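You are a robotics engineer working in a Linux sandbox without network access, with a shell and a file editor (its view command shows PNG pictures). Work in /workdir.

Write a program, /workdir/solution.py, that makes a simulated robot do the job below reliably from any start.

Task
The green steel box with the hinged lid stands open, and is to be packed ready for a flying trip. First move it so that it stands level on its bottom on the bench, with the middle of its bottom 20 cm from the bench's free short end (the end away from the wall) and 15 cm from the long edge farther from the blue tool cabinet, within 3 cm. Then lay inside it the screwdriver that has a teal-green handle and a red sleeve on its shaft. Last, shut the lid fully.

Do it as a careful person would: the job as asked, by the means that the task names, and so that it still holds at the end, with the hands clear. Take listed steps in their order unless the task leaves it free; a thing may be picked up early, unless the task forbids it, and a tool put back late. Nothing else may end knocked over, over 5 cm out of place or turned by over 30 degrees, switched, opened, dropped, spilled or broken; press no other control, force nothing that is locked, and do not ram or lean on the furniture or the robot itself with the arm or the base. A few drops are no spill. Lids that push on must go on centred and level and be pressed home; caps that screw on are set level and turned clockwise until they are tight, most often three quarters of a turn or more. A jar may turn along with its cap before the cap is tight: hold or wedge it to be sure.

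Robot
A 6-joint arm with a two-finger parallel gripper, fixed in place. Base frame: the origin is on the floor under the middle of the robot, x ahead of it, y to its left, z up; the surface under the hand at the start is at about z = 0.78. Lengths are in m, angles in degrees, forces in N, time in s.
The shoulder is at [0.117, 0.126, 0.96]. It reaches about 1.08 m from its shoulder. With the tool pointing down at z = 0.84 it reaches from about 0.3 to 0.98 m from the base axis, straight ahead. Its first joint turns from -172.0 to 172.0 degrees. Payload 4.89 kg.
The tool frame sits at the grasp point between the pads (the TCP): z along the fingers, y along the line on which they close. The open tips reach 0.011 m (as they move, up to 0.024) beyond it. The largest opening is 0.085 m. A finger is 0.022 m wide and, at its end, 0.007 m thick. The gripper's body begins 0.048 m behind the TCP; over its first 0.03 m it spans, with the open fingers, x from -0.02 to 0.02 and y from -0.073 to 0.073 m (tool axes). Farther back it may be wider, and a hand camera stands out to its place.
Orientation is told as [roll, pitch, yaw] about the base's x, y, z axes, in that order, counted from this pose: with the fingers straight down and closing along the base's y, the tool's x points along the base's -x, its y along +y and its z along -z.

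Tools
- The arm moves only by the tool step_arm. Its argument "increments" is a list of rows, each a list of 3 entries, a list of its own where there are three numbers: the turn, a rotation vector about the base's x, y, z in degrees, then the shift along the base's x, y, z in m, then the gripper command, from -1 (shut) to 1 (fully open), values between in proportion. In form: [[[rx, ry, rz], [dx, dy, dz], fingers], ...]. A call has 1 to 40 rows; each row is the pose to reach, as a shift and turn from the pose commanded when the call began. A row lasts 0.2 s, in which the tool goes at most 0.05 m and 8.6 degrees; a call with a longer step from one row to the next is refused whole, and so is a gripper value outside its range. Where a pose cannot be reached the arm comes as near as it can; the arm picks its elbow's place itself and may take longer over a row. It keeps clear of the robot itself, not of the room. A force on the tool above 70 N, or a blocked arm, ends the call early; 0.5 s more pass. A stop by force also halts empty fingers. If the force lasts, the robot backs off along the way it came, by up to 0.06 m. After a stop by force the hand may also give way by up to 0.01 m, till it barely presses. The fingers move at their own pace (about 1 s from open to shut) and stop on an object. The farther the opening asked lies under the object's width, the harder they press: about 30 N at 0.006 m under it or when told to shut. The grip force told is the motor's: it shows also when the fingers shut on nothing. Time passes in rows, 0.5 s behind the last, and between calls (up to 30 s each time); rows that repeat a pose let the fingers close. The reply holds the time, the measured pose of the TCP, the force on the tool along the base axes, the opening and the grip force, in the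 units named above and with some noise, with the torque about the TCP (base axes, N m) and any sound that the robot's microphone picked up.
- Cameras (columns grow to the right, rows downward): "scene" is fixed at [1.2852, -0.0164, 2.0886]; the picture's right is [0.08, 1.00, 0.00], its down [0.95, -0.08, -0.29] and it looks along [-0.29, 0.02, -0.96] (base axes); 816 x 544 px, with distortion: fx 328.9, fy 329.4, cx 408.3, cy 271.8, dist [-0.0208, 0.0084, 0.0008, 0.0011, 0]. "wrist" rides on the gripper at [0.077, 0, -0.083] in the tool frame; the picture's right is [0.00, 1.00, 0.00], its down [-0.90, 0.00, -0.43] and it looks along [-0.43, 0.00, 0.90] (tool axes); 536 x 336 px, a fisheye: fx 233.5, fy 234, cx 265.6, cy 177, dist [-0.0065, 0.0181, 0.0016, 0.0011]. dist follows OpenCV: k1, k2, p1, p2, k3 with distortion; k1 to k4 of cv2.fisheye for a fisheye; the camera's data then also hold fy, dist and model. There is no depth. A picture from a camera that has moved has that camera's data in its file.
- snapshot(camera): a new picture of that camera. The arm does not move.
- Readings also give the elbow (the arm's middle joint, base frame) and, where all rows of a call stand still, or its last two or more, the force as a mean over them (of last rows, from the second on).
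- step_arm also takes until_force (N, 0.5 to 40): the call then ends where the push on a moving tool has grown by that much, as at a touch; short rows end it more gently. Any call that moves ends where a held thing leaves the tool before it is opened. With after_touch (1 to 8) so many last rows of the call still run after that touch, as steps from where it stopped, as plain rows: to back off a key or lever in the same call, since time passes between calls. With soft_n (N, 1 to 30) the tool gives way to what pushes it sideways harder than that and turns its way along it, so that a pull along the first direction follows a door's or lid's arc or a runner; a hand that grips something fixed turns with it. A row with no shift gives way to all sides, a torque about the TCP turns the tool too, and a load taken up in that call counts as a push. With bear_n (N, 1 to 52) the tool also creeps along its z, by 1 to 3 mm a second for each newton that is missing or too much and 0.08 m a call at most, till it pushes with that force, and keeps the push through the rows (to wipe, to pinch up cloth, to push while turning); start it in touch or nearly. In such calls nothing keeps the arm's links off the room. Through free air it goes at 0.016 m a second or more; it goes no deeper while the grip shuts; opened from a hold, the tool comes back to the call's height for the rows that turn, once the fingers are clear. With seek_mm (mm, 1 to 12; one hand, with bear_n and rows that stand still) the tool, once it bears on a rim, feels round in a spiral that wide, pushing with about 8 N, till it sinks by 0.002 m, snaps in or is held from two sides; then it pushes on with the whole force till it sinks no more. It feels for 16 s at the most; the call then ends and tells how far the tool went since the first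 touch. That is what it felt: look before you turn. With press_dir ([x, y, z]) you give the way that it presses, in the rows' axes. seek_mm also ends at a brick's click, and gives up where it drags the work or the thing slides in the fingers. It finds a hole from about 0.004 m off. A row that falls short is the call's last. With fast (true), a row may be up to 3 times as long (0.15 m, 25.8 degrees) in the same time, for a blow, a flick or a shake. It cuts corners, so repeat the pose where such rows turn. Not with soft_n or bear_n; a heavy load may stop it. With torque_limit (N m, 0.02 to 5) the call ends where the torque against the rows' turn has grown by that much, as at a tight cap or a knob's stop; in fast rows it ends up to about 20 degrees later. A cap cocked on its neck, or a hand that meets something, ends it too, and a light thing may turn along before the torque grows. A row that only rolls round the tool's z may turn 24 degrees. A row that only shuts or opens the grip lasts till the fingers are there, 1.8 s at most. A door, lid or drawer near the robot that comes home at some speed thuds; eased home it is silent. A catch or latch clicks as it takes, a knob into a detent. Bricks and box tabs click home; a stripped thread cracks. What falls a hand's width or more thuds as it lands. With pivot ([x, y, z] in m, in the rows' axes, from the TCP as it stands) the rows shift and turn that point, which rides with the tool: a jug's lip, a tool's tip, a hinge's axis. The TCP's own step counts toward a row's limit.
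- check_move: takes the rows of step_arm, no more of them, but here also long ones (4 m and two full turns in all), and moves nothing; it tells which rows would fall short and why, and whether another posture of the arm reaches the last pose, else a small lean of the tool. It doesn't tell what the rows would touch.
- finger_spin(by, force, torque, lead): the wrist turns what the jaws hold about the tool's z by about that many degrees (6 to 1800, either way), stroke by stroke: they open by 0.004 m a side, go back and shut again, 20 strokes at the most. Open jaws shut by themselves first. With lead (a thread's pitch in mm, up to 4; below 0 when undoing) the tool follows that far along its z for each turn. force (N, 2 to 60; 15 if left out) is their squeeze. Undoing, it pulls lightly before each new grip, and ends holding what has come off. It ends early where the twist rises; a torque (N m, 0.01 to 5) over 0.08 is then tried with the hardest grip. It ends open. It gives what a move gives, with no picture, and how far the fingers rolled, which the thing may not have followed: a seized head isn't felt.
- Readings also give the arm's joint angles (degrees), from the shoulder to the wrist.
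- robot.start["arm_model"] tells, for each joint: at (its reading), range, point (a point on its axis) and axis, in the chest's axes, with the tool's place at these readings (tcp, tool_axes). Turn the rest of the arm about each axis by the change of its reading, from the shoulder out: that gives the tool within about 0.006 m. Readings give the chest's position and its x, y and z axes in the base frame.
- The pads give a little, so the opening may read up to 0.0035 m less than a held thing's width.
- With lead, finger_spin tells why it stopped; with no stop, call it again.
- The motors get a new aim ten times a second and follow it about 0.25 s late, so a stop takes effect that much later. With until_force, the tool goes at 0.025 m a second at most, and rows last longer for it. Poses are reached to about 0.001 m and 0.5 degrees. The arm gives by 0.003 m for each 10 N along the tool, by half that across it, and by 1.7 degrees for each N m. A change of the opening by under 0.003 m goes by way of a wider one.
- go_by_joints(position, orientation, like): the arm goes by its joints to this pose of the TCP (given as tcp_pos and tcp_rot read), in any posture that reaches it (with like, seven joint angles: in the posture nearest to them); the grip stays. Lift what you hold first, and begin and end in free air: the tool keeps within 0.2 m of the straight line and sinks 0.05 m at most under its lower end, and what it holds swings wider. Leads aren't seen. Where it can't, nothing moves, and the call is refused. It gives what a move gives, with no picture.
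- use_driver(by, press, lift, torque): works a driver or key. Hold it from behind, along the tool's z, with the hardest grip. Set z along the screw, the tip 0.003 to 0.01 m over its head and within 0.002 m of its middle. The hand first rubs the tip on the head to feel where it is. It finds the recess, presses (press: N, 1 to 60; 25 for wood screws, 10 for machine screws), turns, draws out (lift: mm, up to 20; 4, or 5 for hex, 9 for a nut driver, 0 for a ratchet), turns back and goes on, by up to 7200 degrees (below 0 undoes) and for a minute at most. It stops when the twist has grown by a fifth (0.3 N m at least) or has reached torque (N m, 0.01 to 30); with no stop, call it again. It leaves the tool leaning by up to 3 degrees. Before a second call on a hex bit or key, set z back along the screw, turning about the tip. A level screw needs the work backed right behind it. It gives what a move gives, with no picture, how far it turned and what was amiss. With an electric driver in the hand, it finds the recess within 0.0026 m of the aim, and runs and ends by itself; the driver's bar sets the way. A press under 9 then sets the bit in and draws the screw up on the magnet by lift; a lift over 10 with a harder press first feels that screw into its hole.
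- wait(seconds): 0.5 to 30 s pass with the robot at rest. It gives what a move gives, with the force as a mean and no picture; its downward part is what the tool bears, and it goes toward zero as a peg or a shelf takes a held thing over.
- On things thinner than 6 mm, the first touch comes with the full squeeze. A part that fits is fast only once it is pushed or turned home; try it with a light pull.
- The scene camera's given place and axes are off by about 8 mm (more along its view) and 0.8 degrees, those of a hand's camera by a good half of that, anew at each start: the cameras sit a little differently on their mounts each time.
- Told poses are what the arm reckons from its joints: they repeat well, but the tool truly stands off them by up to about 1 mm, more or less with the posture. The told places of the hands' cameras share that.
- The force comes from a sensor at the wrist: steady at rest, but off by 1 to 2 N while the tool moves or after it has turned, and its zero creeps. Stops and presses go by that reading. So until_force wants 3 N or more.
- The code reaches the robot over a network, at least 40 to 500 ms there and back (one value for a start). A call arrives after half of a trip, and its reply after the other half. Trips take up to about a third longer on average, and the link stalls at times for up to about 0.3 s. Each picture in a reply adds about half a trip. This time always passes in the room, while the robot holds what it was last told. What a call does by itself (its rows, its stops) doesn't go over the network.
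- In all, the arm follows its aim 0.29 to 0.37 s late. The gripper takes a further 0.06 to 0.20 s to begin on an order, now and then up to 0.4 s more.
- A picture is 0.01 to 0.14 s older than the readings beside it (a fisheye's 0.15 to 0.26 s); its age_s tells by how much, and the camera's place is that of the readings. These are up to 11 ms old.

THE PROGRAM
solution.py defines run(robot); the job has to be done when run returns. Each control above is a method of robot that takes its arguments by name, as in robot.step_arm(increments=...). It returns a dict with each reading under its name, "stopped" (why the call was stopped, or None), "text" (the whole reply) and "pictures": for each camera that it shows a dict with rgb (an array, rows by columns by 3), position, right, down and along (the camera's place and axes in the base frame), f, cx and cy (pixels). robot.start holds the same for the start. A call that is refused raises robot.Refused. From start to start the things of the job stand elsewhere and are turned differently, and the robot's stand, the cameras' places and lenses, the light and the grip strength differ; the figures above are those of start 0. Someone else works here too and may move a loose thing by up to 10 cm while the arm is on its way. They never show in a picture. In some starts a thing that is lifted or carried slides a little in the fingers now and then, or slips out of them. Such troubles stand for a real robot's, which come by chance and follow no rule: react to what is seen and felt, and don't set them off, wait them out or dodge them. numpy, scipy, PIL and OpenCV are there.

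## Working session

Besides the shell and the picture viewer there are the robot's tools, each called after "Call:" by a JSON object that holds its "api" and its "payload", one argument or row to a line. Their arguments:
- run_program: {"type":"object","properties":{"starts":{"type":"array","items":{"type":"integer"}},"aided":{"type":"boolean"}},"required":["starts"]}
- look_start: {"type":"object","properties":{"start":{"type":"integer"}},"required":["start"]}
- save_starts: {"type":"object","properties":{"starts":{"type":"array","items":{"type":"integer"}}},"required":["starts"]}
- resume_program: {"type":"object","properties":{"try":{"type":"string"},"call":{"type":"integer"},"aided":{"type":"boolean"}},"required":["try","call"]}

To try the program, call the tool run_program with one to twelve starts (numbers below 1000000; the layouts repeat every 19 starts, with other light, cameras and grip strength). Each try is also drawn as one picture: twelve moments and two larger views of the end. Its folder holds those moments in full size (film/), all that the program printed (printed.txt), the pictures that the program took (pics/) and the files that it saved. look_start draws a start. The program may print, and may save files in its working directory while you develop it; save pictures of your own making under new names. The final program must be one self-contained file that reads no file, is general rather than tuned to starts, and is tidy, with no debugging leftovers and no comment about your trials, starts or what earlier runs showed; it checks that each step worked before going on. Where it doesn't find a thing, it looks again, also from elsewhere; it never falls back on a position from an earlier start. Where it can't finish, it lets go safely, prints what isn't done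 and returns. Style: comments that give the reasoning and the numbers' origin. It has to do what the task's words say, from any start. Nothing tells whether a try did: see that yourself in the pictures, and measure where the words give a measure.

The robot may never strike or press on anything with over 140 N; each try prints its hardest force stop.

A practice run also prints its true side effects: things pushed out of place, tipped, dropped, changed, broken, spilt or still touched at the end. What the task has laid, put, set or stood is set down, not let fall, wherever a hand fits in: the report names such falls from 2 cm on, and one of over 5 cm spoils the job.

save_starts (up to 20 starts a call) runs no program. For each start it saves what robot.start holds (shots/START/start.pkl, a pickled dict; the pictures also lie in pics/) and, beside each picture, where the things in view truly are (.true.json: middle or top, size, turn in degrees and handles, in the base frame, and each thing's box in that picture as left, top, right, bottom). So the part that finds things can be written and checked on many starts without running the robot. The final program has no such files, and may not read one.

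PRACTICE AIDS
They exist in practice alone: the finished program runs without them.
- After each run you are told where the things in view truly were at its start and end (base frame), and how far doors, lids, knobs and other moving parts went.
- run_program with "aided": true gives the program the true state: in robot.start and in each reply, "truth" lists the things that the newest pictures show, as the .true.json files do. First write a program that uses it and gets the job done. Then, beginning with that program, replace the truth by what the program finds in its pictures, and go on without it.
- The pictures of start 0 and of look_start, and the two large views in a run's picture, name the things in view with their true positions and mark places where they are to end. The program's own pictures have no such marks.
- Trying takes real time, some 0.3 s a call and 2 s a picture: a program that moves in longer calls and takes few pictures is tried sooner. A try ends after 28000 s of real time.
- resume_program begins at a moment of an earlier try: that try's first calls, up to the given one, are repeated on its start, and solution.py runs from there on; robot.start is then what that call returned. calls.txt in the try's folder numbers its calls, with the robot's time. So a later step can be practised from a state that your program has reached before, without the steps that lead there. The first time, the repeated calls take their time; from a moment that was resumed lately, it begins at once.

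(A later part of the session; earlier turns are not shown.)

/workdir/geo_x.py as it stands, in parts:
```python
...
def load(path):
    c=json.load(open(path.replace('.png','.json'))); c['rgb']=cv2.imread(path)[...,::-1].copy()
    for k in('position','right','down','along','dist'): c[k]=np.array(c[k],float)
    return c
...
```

Call:
{"api": "run_program", "payload": {
  "starts": [0,1,3,23,24,25],
  "aided": true
}}

```text
start 0: the program ran to its end; ended at 112 s after 88 calls; force stops 0; side effects: none; picture: runs/009_start0/film.png
truly, at the start (base frame, m): steel battery box middle [0.732, -0.074, 0.817], turned 0.0 degrees; bare bench edge top [1.08, -0.075, 0.78], turned -180.0 degrees; teal screwdriver middle [0.602, 0.462, 0.791], turned 77.0 degrees; steel battery box top [0.732, -0.074, 0.783], turned 0.0 degrees; battery box lid middle [0.732, 0.019, 0.927], turned to 105.0 degrees (shut 0.0, open 105.0)
truly, at the end (base frame, m): steel battery box middle [0.66, -0.05, 0.817], turned 1.0 degrees; bare bench edge top [1.08, -0.075, 0.78], turned -180.0 degrees; battery box lid middle [0.66, -0.053, 0.859], turned to -0.0 degrees (shut 0.0, open 105.0)
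truly, parts that move: battery box lid turns from 0 (shut) to 105 (open) degrees: 105 at the start, -0 to 105 on the way, -0 at the end; roll stick turns from 0 (shut) to 22 (open) degrees: -0 at the start, -0 to -0 on the way, -0 at the end; front right motor turns from 0 (shut) to 360 (open) degrees: -0 at the start, -0 to -0 on the way, -0 at the end; beeper switch turns from -16 (shut) to 16 (open) degrees: -16 at the start, -16 to -16 on the way, -16 at the end
.661, -0.049, 1.044] 0.0 0 lid 105.0  []
sdoverbox2 73.4 [0.6252, -0.0492, 0.9001] 0.0254 30.4 F [2.0, 0.1, 0.1]  box [0.661, -0.049, 0.817] 0.0 0 sd [0.662, -0.049, 0.884] 0.0 0 lid 105.0  []
sddown 78.2 [0.6254, -0.0488, 0.811] 0.0254 29.8 F [0.3, 0.0, -0.3]  box [0.661, -0.049, 0.817] 0.0 0 sd [0.662, -0.049, 0.795] 0.0 0 lid 105.0 stopped in row 3: the force on the tool changed by as much a []
sdopen 79.4 [0.6254, -0.0488, 0.811] 0.032 0.0 F [0.1, 0.0, -0.6]  box [0.661, -0.049, 0.817] 0.0 0 sd [0.662, -0.049, 0.795] 0.0 0 lid 105.0  []
sdin 81.0 [0.6247, -0.0487, 0.9309] 0.032 0.0 F [0.2, -0.1, -0.2]  box [0.661, -0.049, 0.817] 0.0 0 sd [0.662, -0.049, 0.795] 0.0 0 lid 105.0  []
sdin2 82.9 [0.6243, -0.0485, 1.1004] 0.085 0.0 F [0.2, -0.3, -0.6]  box [0.661, -0.049, 0.817] 0.0 0 sd [0.662, -0.049, 0.795] 0.0 0 lid 105.0  []
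prehandle 87.0 [0.6611, 0.1815, 1.019] 0.0254 0.1 F [4.2, 0.5, -1.0]  box [0.661, -0.049, 0.817] 0.0 0 sd [0.662, -0.049, 0.795] 0.0 0 lid 105.0  []
prehandle2 88.4 [0.6605, 0.1208, 0.9844] 0.0254 0.1 F [4.4, 1.0, -1.4]  box [0.661, -0.049, 0.817] 0.0 0 sd [0.662, -0.049, 0.795] 0.0 0 lid 105.0  []
handle 90.4 [0.6615, 0.095, 0.9689] 0.0254 0.1 F [-0.3, 0.0, -0.2]  box [0.661, -0.049, 0.817] 0.0 0 sd [0.662, -0.049, 0.795] 0.0 0 lid 105.0  []
handlepinch 92.0 [0.6614, 0.0949, 0.9688] 0.0082 30.0 F [-0.6, -0.4, 0.9]  box [0.661, -0.049, 0.817] 0.0 0 sd [0.662, -0.049, 0.795] 0.0 0 lid 105.0  []
arc 94.9 [0.6612, 0.0173, 0.99] 0.0082 30.2 F [-1.9, 0.0, -2.2]  box [0.661, -0.049, 0.817] 0.0 0 sd [0.662, -0.049, 0.795] 0.0 0 lid 70.4  []
arc 97.7 [0.6609, -0.0601, 0.965] 0.0082 29.8 F [-3.2, -0.1, -1.7]  box [0.66, -0.053, 0.817] 1.0 0 sd [0.661, -0.052, 0.795] 1.0 0 lid 36.8  []
arc 100.5 [0.6607, -0.1038, 0.9039] 0.0074 30.2 F [-6.3, -1.1, 1.4]  box [0.66, -0.05, 0.817] 1.0 0 sd [0.66, -0.049, 0.795] 1.0 0 lid 3.6  []
home 103.8 [0.6605, -0.1067, 0.8965] 0.0082 29.9 F [0.9, 0.4, -2.2]  box [0.66, -0.05, 0.817] 1.0 0 sd [0.66, -0.05, 0.795] 1.0 0 lid 0.2 stopped in row 12: the force on the tool changed by as much  []
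letgo 105.2 [0.6607, -0.1055, 0.8961] 0.0211 0.0 F [0.3, 0.0, -0.3]  box [0.66, -0.05, 0.817] 1.0 0 sd [0.66, -0.05, 0.795] 1.0 0 lid -0.0  []
end 108.7 [0.6602, -0.0498, 1.1003] 0.085 0.1 F [3.1, 0.4, -1.0]  box [0.66, -0.05, 0.817] 1.0 0 sd [0.66, -0.05, 0.795] 1.0 0 lid -0.0  []
endside 111.3 [0.5394, -0.2004, 0.999] 0.085 0.1 F [1.0, 0.4, -1.6]  box [0.66, -0.05, 0.817] 1.0 0 sd [0.66, -0.05, 0.795] 1.0 0 lid -0.0  []

start 1: the program ran to its end; ended at 134 s after 98 calls; force stops 0; side effects: none; picture: runs/009_start1/film.png
truly, at the start (base frame, m): steel battery box middle [0.759, -0.05, 0.817], turned 0.0 degrees; bare bench edge top [0.98, -0.075, 0.78], turned 180.0 degrees; teal screwdriver middle [0.502, 0.462, 0.791], turned 77.0 degrees; steel battery box top [0.759, -0.05, 0.783], turned 0.0 degrees; battery box lid middle [0.759, 0.043, 0.927], turned to 105.0 degrees (shut 0.0, open 105.0)
truly, at the end (base frame, m): steel battery box middle [0.559, -0.05, 0.817], turned 1.0 degrees; bare bench edge top [0.98, -0.075, 0.78], turned 180.0 degrees; battery box lid middle [0.559, -0.053, 0.859], turned to -0.0 degrees (shut 0.0, open 105.0)
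truly, parts that move: battery box lid turns from 0 (shut) to 105 (open) degrees: 105 at the start, -0 to 105 on the way, -0 at the end; roll stick turns from 0 (shut) to 22 (open) degrees: -0 at the start, -0 to -0 on the way, -0 at the end; transmitter model wheel turns from 0 (shut) to 360 (open) degrees: -0 at the start, -0 to -0 on the way, -0 at the end; pitch stick turns from 0 (shut) to 24 (open) degrees: -0.1 at the start, -0.1 to -0.1 on the way, -0.1 at the end; transmitter select key slides from 0 (shut) to 1 (open) mm: -0 at the start, -0 to -0 on the way, -0 at the end; transmitter back key slides from 0 (shut) to 1 (open) mm: -0 at the start, -0 to -0 on the way, -0 at the end; transmitter cal key slides from 0 (shut) to 1 (open) mm: -0 at the start, -0 to -0 on the way, -0 at the end; front right motor turns from 0 (shut) to 360 (open) degrees: -0 at the start, -0 to -0 on the way, -0 at the end
, 1.043] 0.0 50 lid 105.0  []
sdoverbox2 91.5 [0.5237, -0.0508, 0.9] 0.0248 23.8 F [1.4, 2.5, 0.5]  box [0.56, -0.051, 0.817] 0.0 0 sd [0.56, -0.051, 0.883] 0.0 50 lid 105.0  []
sddown 96.3 [0.5245, -0.051, 0.8124] 0.0245 23.8 F [0.2, -0.4, 0.3]  box [0.56, -0.051, 0.817] 0.0 0 sd [0.561, -0.051, 0.796] 0.0 46 lid 105.0 stopped in row 3: the force on the tool changed by as much a []
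sdopen 97.7 [0.5245, -0.051, 0.8124] 0.0325 0.1 F [0.0, -0.4, 0.0]  box [0.56, -0.051, 0.817] 0.0 0 sd [0.56, -0.048, 0.795] 0.0 60 lid 105.0  []
sdin 99.5 [0.5242, -0.0506, 0.9324] 0.0325 0.0 F [-0.1, -0.4, -0.9]  box [0.56, -0.051, 0.817] 0.0 0 sd [0.56, -0.048, 0.795] 0.0 60 lid 105.0  []
sdin2 101.5 [0.5237, -0.0508, 1.1022] 0.0851 0.0 F [0.1, 0.1, -0.5]  box [0.56, -0.051, 0.817] 0.0 0 sd [0.56, -0.048, 0.795] 0.0 60 lid 105.0  []
prehandle 106.7 [0.5598, 0.1807, 1.0186] 0.0255 0.1 F [0.4, -0.2, -0.8]  box [0.56, -0.051, 0.817] 0.0 0 sd [0.56, -0.048, 0.795] 0.0 60 lid 105.0  []
prehandle2 109.2 [0.5601, 0.1208, 0.9842] 0.0255 0.1 F [-0.1, -0.3, -1.2]  box [0.56, -0.051, 0.817] 0.0 0 sd [0.56, -0.048, 0.795] 0.0 60 lid 105.0  []
handle 111.4 [0.5595, 0.0943, 0.97] 0.0255 0.1 F [0.2, 0.4, 0.0]  box [0.56, -0.051, 0.817] 0.0 0 sd [0.56, -0.048, 0.795] 0.0 60 lid 105.0  []
handlepinch 113.0 [0.5594, 0.0943, 0.97] 0.008 24.1 F [-0.2, 0.7, 0.3]  box [0.56, -0.05, 0.817] 0.0 0 sd [0.56, -0.048, 0.795] 0.0 60 lid 104.5  []
arc 116.0 [0.5608, 0.0159, 0.9909] 0.008 23.4 F [-0.4, -0.2, 3.9]  box [0.561, -0.051, 0.817] 0.0 0 sd [0.561, -0.049, 0.795] 0.0 60 lid 70.0  []
arc 119.0 [0.5602, -0.0603, 0.9627] 0.008 24.0 F [2.0, 1.8, -0.9]  box [0.56, -0.049, 0.817] 1.0 0 sd [0.56, -0.047, 0.795] 1.0 60 lid 34.2  []
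arc 122.0 [0.5601, -0.1047, 0.9043] 0.008 23.8 F [-0.5, 1.1, -0.4]  box [0.559, -0.05, 0.817] 1.0 0 sd [0.56, -0.048, 0.795] 1.0 60 lid 3.1  []
home 125.3 [0.5602, -0.1074, 0.8973] 0.008 23.4 F [0.2, 0.6, 0.9]  box [0.559, -0.05, 0.817] 1.0 0 sd [0.56, -0.048, 0.795] 1.0 60 lid -0.0 stopped in row 13: the force on the tool changed by as much  []
letgo 126.9 [0.5602, -0.1075, 0.8973] 0.0213 0.1 F [0.3, 0.3, 0.1]  box [0.559, -0.05, 0.817] 1.0 0 sd [0.56, -0.048, 0.795] 1.0 60 lid -0.0  []
end 130.5 [0.559, -0.0496, 1.1009] 0.0851 0.1 F [0.4, -0.5, -0.9]  box [0.559, -0.05, 0.817] 1.0 0 sd [0.56, -0.048, 0.795] 1.0 60 lid -0.0  []
endside 133.3 [0.4385, -0.1999, 0.9994] 0.0851 0.0 F [-0.6, -1.2, -0.8]  box [0.559, -0.05, 0.817] 1.0 0 sd [0.56, -0.048, 0.795] 1.0 60 lid -0.0  []

start 3: the program ran to its end; ended at 159 s after 116 calls; force stops 0; side effects: none; picture: runs/009_start3/film.png
truly, at the start (base frame, m): steel battery box middle [1.073, -0.061, 0.817], turned 0.0 degrees; bare bench edge top [1.03, -0.075, 0.78], turned 180.0 degrees; teal screwdriver middle [0.552, 0.462, 0.791], turned 77.0 degrees; steel battery box top [1.073, -0.061, 0.783], turned 0.0 degrees; battery box lid middle [1.073, 0.032, 0.927], turned to 105.0 degrees (shut 0.0, open 105.0)
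truly, at the end (base frame, m): steel battery box middle [0.609, -0.046, 0.817], turned 1.0 degrees; bare bench edge top [1.03, -0.075, 0.78], turned 180.0 degrees; battery box lid middle [0.609, -0.049, 0.859], turned to -0.0 degrees (shut 0.0, open 105.0)
truly, parts that move: battery box lid turns from 0 (shut) to 105 (open) degrees: 105 at the start, -0 to 105 on the way, -0 at the end; roll stick turns from 0 (shut) to 22 (open) degrees: -0 at the start, -0 to -0 on the way, -0 at the end; transmitter model wheel turns from 0 (shut) to 360 (open) degrees: -0 at the start, -0 to -0 on the way, -0 at the end; pitch stick turns from 0 (shut) to 24 (open) degrees: -0.1 at the start, -0.1 to -0.1 on the way, -0.1 at the end; transmitter select key slides from 0 (shut) to 1 (open) mm: -0 at the start, -0 to -0 on the way, -0 at the end; beeper switch turns from -16 (shut) to 16 (open) degrees: -16 at the start, -16 to -16 on the way, -16 at the end; transmitter back key slides from 0 (shut) to 1 (open) mm: -0 at the start, -0 to -0 on the way, -0 at the end; throttle stick turns from -24 (shut) to 24 (open) degrees: -24 at the start, -24 to -24 on the way, -24 at the end
lid 105.0  []
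sdoverbox2 116.0 [0.5754, -0.0478, 0.9] 0.0248 35.5 F [-0.7, 1.1, 1.2]  box [0.611, -0.048, 0.817] 0.0 0 sd [0.611, -0.047, 0.884] 0.0 9 lid 105.0  []
sddown 120.9 [0.5753, -0.0477, 0.8114] 0.0248 35.8 F [0.5, 0.3, 1.6]  box [0.611, -0.048, 0.817] 0.0 0 sd [0.611, -0.047, 0.796] 0.0 9 lid 105.0 stopped in row 3: the force on the tool changed by as much a []
sdopen 122.4 [0.5752, -0.0477, 0.8114] 0.0316 0.1 F [-0.1, 0.1, 0.1]  box [0.611, -0.048, 0.817] 0.0 0 sd [0.61, -0.049, 0.795] 0.0 0 lid 105.0  []
sdin 124.2 [0.5751, -0.0476, 0.9313] 0.0316 0.0 F [0.6, 0.4, -0.7]  box [0.611, -0.048, 0.817] 0.0 0 sd [0.61, -0.049, 0.795] 0.0 0 lid 105.0  []
sdin2 126.2 [0.5751, -0.0476, 1.1016] 0.0853 0.1 F [0.3, 0.1, -0.6]  box [0.611, -0.048, 0.817] 0.0 0 sd [0.61, -0.049, 0.795] 0.0 0 lid 105.0  []
prehandle 132.2 [0.6117, 0.1842, 1.0189] 0.0251 0.0 F [-0.1, -0.3, 4.0]  box [0.611, -0.048, 0.817] 0.0 0 sd [0.61, -0.049, 0.795] 0.0 0 lid 105.0  []
prehandle2 133.8 [0.6104, 0.1233, 0.9844] 0.0251 0.0 F [-0.1, -0.3, 4.2]  box [0.611, -0.048, 0.817] 0.0 0 sd [0.61, -0.049, 0.795] 0.0 0 lid 105.0  []
handle 136.1 [0.6111, 0.0967, 0.9692] 0.0251 0.1 F [0.5, -0.4, -0.2]  box [0.611, -0.048, 0.817] 0.0 0 sd [0.61, -0.049, 0.795] 0.0 0 lid 105.0  []
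handlepinch 137.7 [0.6111, 0.0966, 0.9696] 0.0081 36.3 F [-0.1, -0.5, 1.9]  box [0.611, -0.047, 0.817] 0.0 0 sd [0.61, -0.049, 0.795] 0.0 0 lid 105.0  []
arc 140.7 [0.6111, 0.0198, 0.9912] 0.0081 36.1 F [1.9, 0.0, 1.1]  box [0.611, -0.048, 0.817] 1.0 0 sd [0.61, -0.049, 0.795] 0.0 0 lid 70.9  []
arc 143.7 [0.6114, -0.0579, 0.9628] 0.0081 35.5 F [2.5, -0.7, -3.5]  box [0.61, -0.046, 0.817] 1.0 0 sd [0.61, -0.047, 0.795] 1.0 0 lid 34.3  []
arc 146.8 [0.6103, -0.1017, 0.9035] 0.0081 35.5 F [0.1, 1.0, -7.6]  box [0.609, -0.046, 0.817] 1.0 0 sd [0.608, -0.047, 0.795] 0.0 0 lid 2.8  []
home 150.2 [0.6108, -0.1044, 0.8971] 0.0081 35.4 F [0.1, 0.0, 0.5]  box [0.609, -0.046, 0.817] 1.0 0 sd [0.609, -0.047, 0.795] 1.0 0 lid -0.0 stopped in row 12: the force on the tool changed by as much  []
letgo 151.9 [0.6108, -0.1044, 0.8971] 0.0213 0.0 F [0.0, 0.1, -0.3]  box [0.609, -0.046, 0.817] 1.0 0 sd [0.609, -0.047, 0.795] 1.0 0 lid -0.0  []
end 155.5 [0.6089, -0.0452, 1.1002] 0.0853 0.0 F [0.0, -1.0, 2.4]  box [0.609, -0.046, 0.817] 1.0 0 sd [0.609, -0.047, 0.795] 1.0 0 lid -0.0  []
endside 158.3 [0.4889, -0.1959, 0.9997] 0.0853 0.2 F [0.1, -1.2, 1.0]  box [0.609, -0.046, 0.817] 1.0 0 sd [0.609, -0.047, 0.795] 1.0 0 lid -0.0  []

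start 23: the program ran to its end; ended at 112 s after 88 calls; force stops 0; side effects: none; picture: runs/009_start23/film.png
truly, at the start (base frame, m): steel battery box middle [0.905, -0.096, 0.817], turned 0.0 degrees; bare bench edge top [1.03, -0.025, 0.78], turned 180.0 degrees; teal screwdriver middle [0.552, 0.512, 0.791], turned 77.0 degrees; steel battery box top [0.905, -0.096, 0.783], turned 0.0 degrees; battery box lid middle [0.905, -0.003, 0.927], turned to 105.0 degrees (shut 0.0, open 105.0)
truly, at the end (base frame, m): steel battery box middle [0.609, 0.0, 0.817], turned 1.0 degrees; bare bench edge top [1.03, -0.025, 0.78], turned 180.0 degrees; battery box lid middle [0.609, -0.002, 0.859], turned to -0.0 degrees (shut 0.0, open 105.0)
truly, parts that move: battery box lid turns from 0 (shut) to 105 (open) degrees: 105 at the start, -0 to 105 on the way, -0 at the end; transmitter model wheel turns from 0 (shut) to 360 (open) degrees: -0 at the start, -0 to -0 on the way, -0 at the end; roll stick turns from 0 (shut) to 22 (open) degrees: -0 at the start, -0 to -0 on the way, -0 at the end; pitch stick turns from 0 (shut) to 24 (open) degrees: -0.1 at the start, -0.1 to -0.1 on the way, -0.1 at the end; transmitter select key slides from 0 (shut) to 1 (open) mm: -0 at the start, -0 to -0 on the way, -0 at the end; front right motor turns from 0 (shut) to 360 (open) degrees: -0 at the start, -0 to -0 on the way, -0 at the end; beeper switch turns from -16 (shut) to 16 (open) degrees: -16 at the start, -16 to -16 on the way, -16 at the end
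817] 0.0 0 sd [0.61, -0.001, 1.045] 0.0 0 lid 104.7  []
sdoverbox2 74.6 [0.5745, -0.0008, 0.8998] 0.0253 31.5 F [-0.7, 0.7, -0.2]  box [0.61, -0.001, 0.817] 0.0 0 sd [0.61, -0.001, 0.884] 0.0 0 lid 104.7  []
sddown 79.3 [0.5742, -0.0013, 0.8106] 0.0253 31.7 F [0.0, 0.6, 0.8]  box [0.61, -0.001, 0.817] 0.0 0 sd [0.61, -0.001, 0.795] 0.0 0 lid 104.7 stopped in row 3: the force on the tool changed by as much a []
sdopen 80.5 [0.5741, -0.0013, 0.8106] 0.0319 0.0 F [0.2, -0.4, 0.4]  box [0.61, -0.001, 0.817] 0.0 0 sd [0.61, -0.001, 0.795] 0.0 0 lid 104.8  []
sdin 82.1 [0.5738, -0.0012, 0.9304] 0.0319 0.1 F [0.2, 0.5, -0.1]  box [0.61, -0.001, 0.817] 0.0 0 sd [0.61, -0.001, 0.795] 0.0 0 lid 104.8  []
sdin2 83.9 [0.5735, -0.0011, 1.1006] 0.0851 0.1 F [-0.3, -0.4, -0.8]  box [0.61, -0.001, 0.817] 0.0 0 sd [0.61, -0.001, 0.795] 0.0 0 lid 104.8  []
prehandle 87.9 [0.6094, 0.2302, 1.0187] 0.0253 0.2 F [1.2, -0.5, 1.9]  box [0.61, -0.001, 0.817] 0.0 0 sd [0.61, -0.001, 0.795] 0.0 0 lid 104.8  []
prehandle2 89.3 [0.6103, 0.1705, 0.9842] 0.0253 0.1 F [0.5, -0.1, 1.4]  box [0.61, -0.001, 0.817] 0.0 0 sd [0.61, -0.001, 0.795] 0.0 0 lid 104.8  []
handle 91.3 [0.6104, 0.1433, 0.97] 0.0253 0.0 F [-0.2, 0.4, -0.6]  box [0.61, -0.001, 0.817] 0.0 0 sd [0.61, -0.001, 0.795] 0.0 0 lid 104.8  []
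handlepinch 92.7 [0.6104, 0.1433, 0.97] 0.0079 31.4 F [0.3, 0.6, -0.6]  box [0.61, -0.001, 0.817] 0.0 0 sd [0.61, -0.001, 0.795] 0.0 0 lid 104.8  []
arc 95.4 [0.6097, 0.0664, 0.991] 0.0079 32.0 F [0.5, 0.9, 2.5]  box [0.61, -0.001, 0.817] 0.0 0 sd [0.61, -0.001, 0.795] 0.0 0 lid 70.7  []
arc 98.2 [0.6103, -0.0103, 0.9627] 0.0079 32.3 F [-0.9, -0.2, -2.7]  box [0.61, 0.001, 0.817] 1.0 0 sd [0.61, 0.0, 0.795] 1.0 0 lid 34.4  []
arc 101.0 [0.6097, -0.0551, 0.904] 0.0079 31.9 F [-0.4, 3.2, -4.5]  box [0.609, 0.0, 0.817] 1.0 0 sd [0.609, -0.001, 0.795] 1.0 0 lid 3.0  []
home 104.2 [0.6097, -0.0575, 0.8967] 0.0079 32.5 F [-0.6, 0.1, -1.2]  box [0.609, 0.0, 0.817] 1.0 0 sd [0.609, -0.001, 0.795] 1.0 0 lid -0.0 stopped in row 12: the force on the tool changed by as much  []
letgo 105.6 [0.6097, -0.0575, 0.8967] 0.0211 0.0 F [-0.3, 0.0, -1.0]  box [0.609, 0.0, 0.817] 1.0 0 sd [0.609, -0.001, 0.795] 1.0 0 lid -0.0  []
end 108.9 [0.6093, 0.0003, 1.101] 0.0851 0.1 F [0.5, -1.0, 0.9]  box [0.609, 0.0, 0.817] 1.0 0 sd [0.609, -0.001, 0.795] 1.0 0 lid -0.0  []
endside 111.4 [0.4893, -0.1506, 0.9996] 0.0851 0.0 F [2.0, -2.0, 0.4]  box [0.609, 0.0, 0.817] 1.0 0 sd [0.609, -0.001, 0.795] 1.0 0 lid -0.0  []

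start 24: the program ran to its end; ended at 142 s after 100 calls; force stops 0; side effects: none; picture: runs/009_start24/film.png
truly, at the start (base frame, m): steel battery box middle [0.906, -0.102, 0.817], turned 0.0 degrees; bare bench edge top [0.98, -0.075, 0.78], turned 180.0 degrees; teal screwdriver middle [0.502, 0.462, 0.791], turned 77.0 degrees; steel battery box top [0.906, -0.102, 0.783], turned 0.0 degrees; battery box lid middle [0.906, -0.009, 0.927], turned to 105.0 degrees (shut 0.0, open 105.0); red screwdriver middle [0.587, 0.251, 0.792], turned -95.0 degrees; white parts tray middle [0.676, 0.276, 0.797], turned -178.0 degrees; orange left-turning propeller middle [0.8, 0.126, 0.783], turned -81.0 degrees; transmitter model wheel middle [0.822, 0.328, 0.847], turned to -0.0 degrees (shut 0.0, open 360.0); steel tweezers middle [0.521, 0.322, 0.782], turned -174.0 degrees
truly, at the end (base frame, m): steel battery box middle [0.558, -0.05, 0.817], turned 1.0 degrees; bare bench edge top [0.98, -0.075, 0.78], turned 180.0 degrees; battery box lid middle [0.558, -0.052, 0.859], turned to -0.0 degrees (shut 0.0, open 105.0)
truly, parts that move: battery box lid turns from 0 (shut) to 105 (open) degrees: 105 at the start, -0 to 105 on the way, -0 at the end; transmitter model wheel turns from 0 (shut) to 360 (open) degrees: -0 at the start, -0 to -0 on the way, -0 at the end; roll stick turns from 0 (shut) to 22 (open) degrees: -0 at the start, -0 to -0 on the way, -0 at the end; pitch stick turns from 0 (shut) to 24 (open) degrees: -0.1 at the start, -0.1 to -0.1 on the way, -0.1 at the end; transmitter select key slides from 0 (shut) to 1 (open) mm: -0 at the start, -0 to -0 on the way, -0 at the end; transmitter back key slides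 from 0 (shut) to 1 (open) mm: -0 at the start, -0 to -0 on the way, -0 at the end; transmitter cal key slides from 0 (shut) to 1 (open) mm: -0 at the start, -0 to -0 on the way, -0 at the end; beeper switch turns from -16 (shut) to 16 (open) degrees: -16 at the start, -16 to -16 on the way, -16 at the end
  []
sdoverbox2 98.8 [0.5235, -0.0496, 0.9006] 0.022 38.1 F [1.7, 3.0, -0.5]  box [0.559, -0.05, 0.817] 0.0 0 sd [0.56, -0.05, 0.886] 0.0 29 lid 104.8  []
sddown 103.9 [0.5231, -0.0501, 0.8109] 0.022 37.9 F [0.2, 0.1, 1.1]  box [0.559, -0.05, 0.817] 0.0 0 sd [0.559, -0.05, 0.796] 0.0 29 lid 104.9 stopped in row 3: the force on the tool changed by as much a []
sdopen 105.4 [0.5231, -0.0502, 0.8109] 0.0319 0.0 F [0.2, -0.3, -0.1]  box [0.559, -0.05, 0.817] 0.0 0 sd [0.559, -0.054, 0.796] 0.0 47 lid 104.9  []
sdin 107.3 [0.5228, -0.0501, 0.9307] 0.0319 0.1 F [0.0, -0.2, -0.4]  box [0.559, -0.05, 0.817] 0.0 0 sd [0.559, -0.058, 0.795] 0.0 60 lid 105.0  []
sdin2 109.5 [0.5226, -0.05, 1.1003] 0.0853 0.0 F [-0.1, -0.2, -0.5]  box [0.559, -0.05, 0.817] 0.0 0 sd [0.559, -0.058, 0.795] 0.0 60 lid 105.0  []
prehandle 114.0 [0.5594, 0.1808, 1.0191] 0.0257 0.0 F [1.8, -1.6, 0.9]  box [0.559, -0.05, 0.817] 0.0 0 sd [0.559, -0.058, 0.795] 0.0 60 lid 105.0  []
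prehandle2 115.7 [0.5584, 0.1213, 0.9841] 0.0257 0.0 F [2.0, -1.1, 1.4]  box [0.559, -0.05, 0.817] 0.0 0 sd [0.559, -0.058, 0.795] 0.0 60 lid 105.0  []
handle 118.2 [0.5596, 0.0955, 0.969] 0.0257 0.1 F [-0.1, 0.2, -0.2]  box [0.559, -0.05, 0.817] 0.0 0 sd [0.559, -0.058, 0.795] 0.0 60 lid 105.0  []
handlepinch 119.9 [0.5583, 0.0954, 0.9693] 0.0081 37.7 F [0.0, -0.5, 0.7]  box [0.559, -0.049, 0.817] 0.0 0 sd [0.559, -0.057, 0.795] 0.0 60 lid 105.0  []
arc 123.0 [0.5601, 0.0174, 0.9908] 0.0081 37.7 F [1.8, 1.2, 1.8]  box [0.561, -0.05, 0.817] 0.0 0 sd [0.561, -0.058, 0.795] 0.0 60 lid 70.8  []
arc 126.2 [0.5589, -0.0598, 0.9626] 0.0081 37.8 F [-1.8, 2.3, -3.6]  box [0.558, -0.049, 0.817] 1.0 0 sd [0.558, -0.057, 0.795] 1.0 60 lid 34.5  []
arc 129.3 [0.5593, -0.1044, 0.9042] 0.0081 37.5 F [-1.9, 3.6, -2.4]  box [0.559, -0.05, 0.817] 1.0 0 sd [0.559, -0.058, 0.795] 1.0 60 lid 3.2  []
home 133.1 [0.5591, -0.1067, 0.8968] 0.0081 38.0 F [0.1, -0.5, 0.7]  box [0.558, -0.05, 0.817] 1.0 0 sd [0.558, -0.058, 0.795] 1.0 60 lid -0.0 stopped in row 12: the force on the tool changed by as much  []
letgo 134.8 [0.5591, -0.1067, 0.8968] 0.0211 0.1 F [-0.4, -0.3, -0.1]  box [0.558, -0.05, 0.817] 1.0 0 sd [0.558, -0.058, 0.795] 1.0 60 lid -0.0  []
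end 138.6 [0.5582, -0.0496, 1.0999] 0.0853 0.1 F [1.2, -1.2, 0.3]  box [0.558, -0.05, 0.817] 1.0 0 sd [0.558, -0.058, 0.795] 1.0 60 lid -0.0  []
endside 141.5 [0.4378, -0.2002, 1.0] 0.0853 0.1 F [-0.1, -3.5, 0.5]  box [0.558, -0.05, 0.817] 1.0 0 sd [0.558, -0.058, 0.795] 1.0 60 lid -0.0  []

start 25: the program ran to its end; ended at 160 s after 88 calls; force stops 0; side effects: none; picture: runs/009_start25/film.png
truly, at the start (base frame, m): steel battery box middle [0.949, -0.067, 0.817], turned 0.0 degrees; bare bench edge top [1.03, -0.075, 0.78], turned 180.0 degrees; teal screwdriver middle [0.552, 0.462, 0.791], turned 77.0 degrees; steel battery box top [0.949, -0.067, 0.783], turned 0.0 degrees; battery box lid middle [0.949, 0.026, 0.927], turned to 105.0 degrees (shut 0.0, open 105.0); blue screwdriver middle [0.465, 0.433, 0.792], turned -109.0 degrees; grey nut driver middle [0.512, 0.424, 0.792], turned -102.0 degrees; striped hex driver middle [0.566, 0.381, 0.787], turned -82.0 degrees
truly, at the end (base frame, m): steel battery box middle [0.609, -0.05, 0.817], turned 1.0 degrees; bare bench edge top [1.03, -0.075, 0.78], turned 180.0 degrees; battery box lid middle [0.609, -0.052, 0.859], turned to -0.0 degrees (shut 0.0, open 105.0)
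truly, parts that move: battery box lid turns from 0 (shut) to 105 (open) degrees: 105 at the start, -0 to 105 on the way, -0 at the end; roll stick turns from 0 (shut) to 22 (open) degrees: -0 at the start, -0 to -0 on the way, -0 at the end; transmitter model wheel turns from 0 (shut) to 360 (open) degrees: -0 at the start, -0 to -0 on the way, -0 at the end; pitch stick turns from 0 (shut) to 24 (open) degrees: -0.1 at the start, -0.1 to -0.1 on the way, -0.1 at the end; transmitter select key slides from 0 (shut) to 1 (open) mm: -0 at the start, -0 to -0 on the way, -0 at the end; beeper switch turns from -16 (shut) to 16 (open) degrees: -16 at the start, -16 to -16 on the way, -16 at the end; front right motor turns from 0 (shut) to 360 (open) degrees: -0 at the start, -0 to -0 on the way, -0 at the end
.0 0 sd [0.611, -0.051, 1.044] 0.0 0 lid 105.0  []
sdoverbox2 103.7 [0.5742, -0.0498, 0.9003] 0.0252 39.0 F [0.2, -0.8, -2.8]  box [0.61, -0.05, 0.817] 0.0 0 sd [0.611, -0.05, 0.884] 0.0 1 lid 105.0  []
sddown 109.4 [0.5741, -0.0501, 0.8112] 0.0252 38.9 F [0.4, 0.4, 0.1]  box [0.61, -0.05, 0.817] 0.0 0 sd [0.611, -0.05, 0.795] 0.0 0 lid 105.0 stopped in row 3: the force on the tool changed by as much a []
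sdopen 112.3 [0.574, -0.05, 0.8112] 0.032 0.1 F [0.2, 0.3, -0.5]  box [0.61, -0.05, 0.817] 0.0 0 sd [0.611, -0.05, 0.795] 0.0 0 lid 105.0  []
sdin 114.9 [0.574, -0.05, 0.9307] 0.032 0.1 F [0.6, -0.1, -0.9]  box [0.61, -0.05, 0.817] 0.0 0 sd [0.611, -0.05, 0.795] 0.0 0 lid 105.0  []
sdin2 117.7 [0.5735, -0.0497, 1.101] 0.0853 0.0 F [0.6, -0.2, -0.8]  box [0.61, -0.05, 0.817] 0.0 0 sd [0.611, -0.05, 0.795] 0.0 0 lid 105.0  []
prehandle 124.9 [0.6103, 0.1824, 1.0192] 0.0252 0.0 F [-0.4, -1.1, 0.2]  box [0.61, -0.05, 0.817] 0.0 0 sd [0.611, -0.05, 0.795] 0.0 0 lid 105.0  []
prehandle2 127.4 [0.6106, 0.1208, 0.9842] 0.0252 0.0 F [0.0, -0.8, 0.0]  box [0.61, -0.05, 0.817] 0.0 0 sd [0.611, -0.05, 0.795] 0.0 0 lid 105.0  []
handle 130.4 [0.6096, 0.0954, 0.9694] 0.0252 0.0 F [0.0, -0.5, 0.4]  box [0.61, -0.05, 0.817] 0.0 0 sd [0.611, -0.05, 0.795] 0.0 0 lid 105.0  []
handlepinch 133.0 [0.6095, 0.0949, 0.9699] 0.0082 38.1 F [0.7, -1.2, 1.5]  box [0.61, -0.05, 0.818] 0.0 0 sd [0.611, -0.05, 0.795] 0.0 0 lid 105.0  []
arc 136.8 [0.6106, 0.0177, 0.9911] 0.0082 38.5 F [1.1, 1.1, 4.4]  box [0.611, -0.05, 0.817] 0.0 0 sd [0.611, -0.05, 0.795] 0.0 0 lid 70.5  []
arc 140.7 [0.6099, -0.0595, 0.962] 0.0082 38.8 F [1.5, 1.9, -0.8]  box [0.609, -0.048, 0.817] 1.0 0 sd [0.61, -0.049, 0.795] 0.0 0 lid 34.0  []
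arc 144.5 [0.6098, -0.1041, 0.9037] 0.0082 38.8 F [1.5, 2.5, -0.8]  box [0.609, -0.05, 0.817] 1.0 0 sd [0.61, -0.051, 0.795] 0.0 0 lid 3.0  []
home 148.7 [0.61, -0.1063, 0.897] 0.0082 39.1 F [0.3, 0.7, 0.7]  box [0.609, -0.05, 0.817] 1.0 0 sd [0.609, -0.051, 0.795] 0.0 0 lid -0.0 stopped in row 12: the force on the tool changed by as much  []
letgo 151.0 [0.61, -0.1063, 0.897] 0.0211 0.0 F [-0.1, 0.4, 0.2]  box [0.609, -0.05, 0.817] 1.0 0 sd [0.609, -0.051, 0.795] 0.0 0 lid -0.0  []
end 155.7 [0.6093, -0.0498, 1.1005] 0.0847 0.0 F [-0.4, -1.7, -1.0]  box [0.609, -0.05, 0.817] 1.0 0 sd [0.609, -0.051, 0.795] 0.0 0 lid -0.0  []
endside 159.3 [0.4885, -0.1998, 1.0001] 0.0847 0.0 F [-0.3, -0.2, 1.3]  box [0.609, -0.05, 0.817] 1.0 0 sd [0.609, -0.051, 0.795] 0.0 0 lid -0.0  []
```

```bash
cd /workdir; cat > ev.py <<'E'
import pickle,sys,numpy as np
for r in sys.argv[1:]:
    L=pickle.load(open(f'{r}/log.pkl','rb')); K={}; print(r)
    for l in L:
        s=''
        for n,k in(('steel battery box','box'),('teal screwdriver','sd')):
            t=[t for t in l['truth'] if t['name']==n and 'centre' in t]
            if not t: continue
            t=t[0]; v=np.array(t['centre']+[t['yaw']/1000,t['tilt']/1000])
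            if k in K and np.abs(v-K[k]).max()>0.0035 and not l['tag'].startswith(('arc','home')) and not(k=='sd' and l['tag'] in('sdoverbox2','sddown','sdopen','sdin')): s+=f" {k} {t['centre']} y{t['yaw']} t{t['tilt']}"
            K[k]=v
        if s: print('  ',l['tag'],l['read']['time_s'],round(l['read']['tcp_pos'][2],3),l['read']['opening'],s,(l['read']['stopped'] or '')[:45])
E
python3 ev.py runs/009_start*
```

```text
runs/009_start0
   lifted 24.6 0.86 0.0031  box [0.732, -0.073, 0.836] y0.0 t1 
   carried 26.6 0.861 0.0031  box [0.66, -0.049, 0.838] y0.0 t1 
   down 28.7 0.84 0.0031  box [0.661, -0.049, 0.818] y0.0 t0 stopped in row 1: the force on the tool chang
   sdslid 50.9 0.806 0.0035  sd [0.63, 0.558, 0.791] y77.0 t0 
   sdlift 63.5 0.837 0.0254  sd [0.631, 0.558, 0.821] y77.0 t0 
   sdhigh 66.1 1.057 0.0254  sd [0.631, 0.558, 1.041] y77.0 t0 
   sdoverbox 71.2 1.06 0.0254  sd [0.661, -0.049, 1.044] y0.0 t0 
runs/009_start1
   lifted 26.7 0.859 0.0038  box [0.758, -0.051, 0.832] y-1.0 t2 
   carried 30.0 0.86 0.0046  box [0.559, -0.051, 0.832] y0.0 t3 
   down 32.1 0.841 0.0032  box [0.56, -0.051, 0.817] y0.0 t0 stopped in row 1: the force on the tool chang
   sdslid 57.1 0.806 0.0035  sd [0.53, 0.559, 0.791] y77.0 t0 
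   sdlift 70.7 0.835 0.0  sd [0.529, 0.565, 0.791] y79.0 t60 stopped in row 8: the held thing left the too
   sdlift 81.2 0.837 0.0252  sd [0.529, 0.564, 0.821] y79.0 t60 
   sdhigh 84.0 1.057 0.0252  sd [0.53, 0.565, 1.041] y79.0 t55 
   sdoverbox 89.2 1.06 0.0248  sd [0.56, -0.051, 1.043] y0.0 t50 
runs/009_start23
   lifted 24.5 0.86 0.0033  box [0.905, -0.097, 0.835] y0.0 t1 
   carried 29.1 0.859 0.0033  box [0.61, 0.001, 0.835] y0.0 t1 
   down 31.0 0.841 0.0033  box [0.61, -0.001, 0.818] y0.0 t0 stopped in row 1: the force on the tool chang
   sdslid 52.6 0.806 0.0035  sd [0.58, 0.609, 0.791] y77.0 t0 
   sdlift 64.9 0.837 0.0253  sd [0.58, 0.609, 0.821] y77.0 t0 
   sdhigh 67.5 1.057 0.0253  sd [0.58, 0.609, 1.041] y77.0 t0 
   sdoverbox 72.5 1.06 0.0253  sd [0.61, -0.001, 1.045] y0.0 t0 
runs/009_start24
   lifted 26.8 0.86 0.0031  box [0.905, -0.103, 0.835] y0.0 t1 
   carried 32.0 0.86 0.0031  box [0.56, -0.05, 0.836] y0.0 t1 
   down 34.4 0.84 0.0028  box [0.559, -0.049, 0.818] y0.0 t0 stopped in row 1: the force on the tool chang
   sdslid 60.2 0.806 0.0037  sd [0.53, 0.558, 0.791] y77.0 t0 
   sdlift 75.2 0.836 0.0217  sd [0.538, 0.549, 0.791] y75.0 t60 
   sdlift 88.1 0.836 0.0251  sd [0.537, 0.549, 0.821] y75.0 t60 
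   sdhigh 91.1 1.056 0.0248  sd [0.537, 0.55, 1.041] y75.0 t50 
   sdoverbox 96.2 1.06 0.022  sd [0.559, -0.05, 1.045] y0.0 t29 
runs/009_start25
   lifted 32.6 0.86 0.0031  box [0.948, -0.068, 0.835] y0.0 t1 
   carried 38.2 0.86 0.0031  box [0.61, -0.05, 0.836] y0.0 t1 
   down 41.1 0.84 0.0031  box [0.609, -0.05, 0.818] y0.0 t0 stopped in row 1: the force on the tool chang
   sdslid 71.9 0.806 0.0037  sd [0.579, 0.557, 0.791] y77.0 t0 
   sdlift 90.8 0.837 0.0252  sd [0.579, 0.558, 0.82] y77.0 t0 
   sdhigh 94.4 1.056 0.0252  sd [0.579, 0.558, 1.04] y77.0 t0 
   sdoverbox 100.5 1.06 0.0252  sd [0.611, -0.051, 1.044] y0.0 t0 
runs/009_start3
   hooked 23.2 0.848 0.0  box [0.96, -0.069, 0.817] y-4.0 t0 
   prewall2 31.8 0.895 0.0473  box [0.888, -0.048, 0.817] y-13.0 t0 
   lifted 49.9 0.86 0.0032  box [0.887, -0.047, 0.836] y-13.0 t1 
   carried 54.3 0.862 0.0027  box [0.611, -0.048, 0.817] y0.0 t0 
   sdslid 79.0 0.806 0.0035  sd [0.578, 0.559, 0.791] y77.0 t0 
   sdlift 93.6 0.836 0.0251  sd [0.578, 0.56, 0.791] y70.0 t17 
   sdhigh 94.8 0.838 0.0  sd [0.585, 0.559, 0.791] y70.0 t0 stopped in row 2: the held thing left the too
   sdlift 105.6 0.837 0.0251  sd [0.584, 0.559, 0.821] y70.0 t0 
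   sdhigh 108.4 1.057 0.0248  sd [0.584, 0.559, 1.041] y70.0 t9 
   sdoverbox 113.6 1.06 0.0248  sd [0.61, -0.047, 1.044] y0.0 t9 
```

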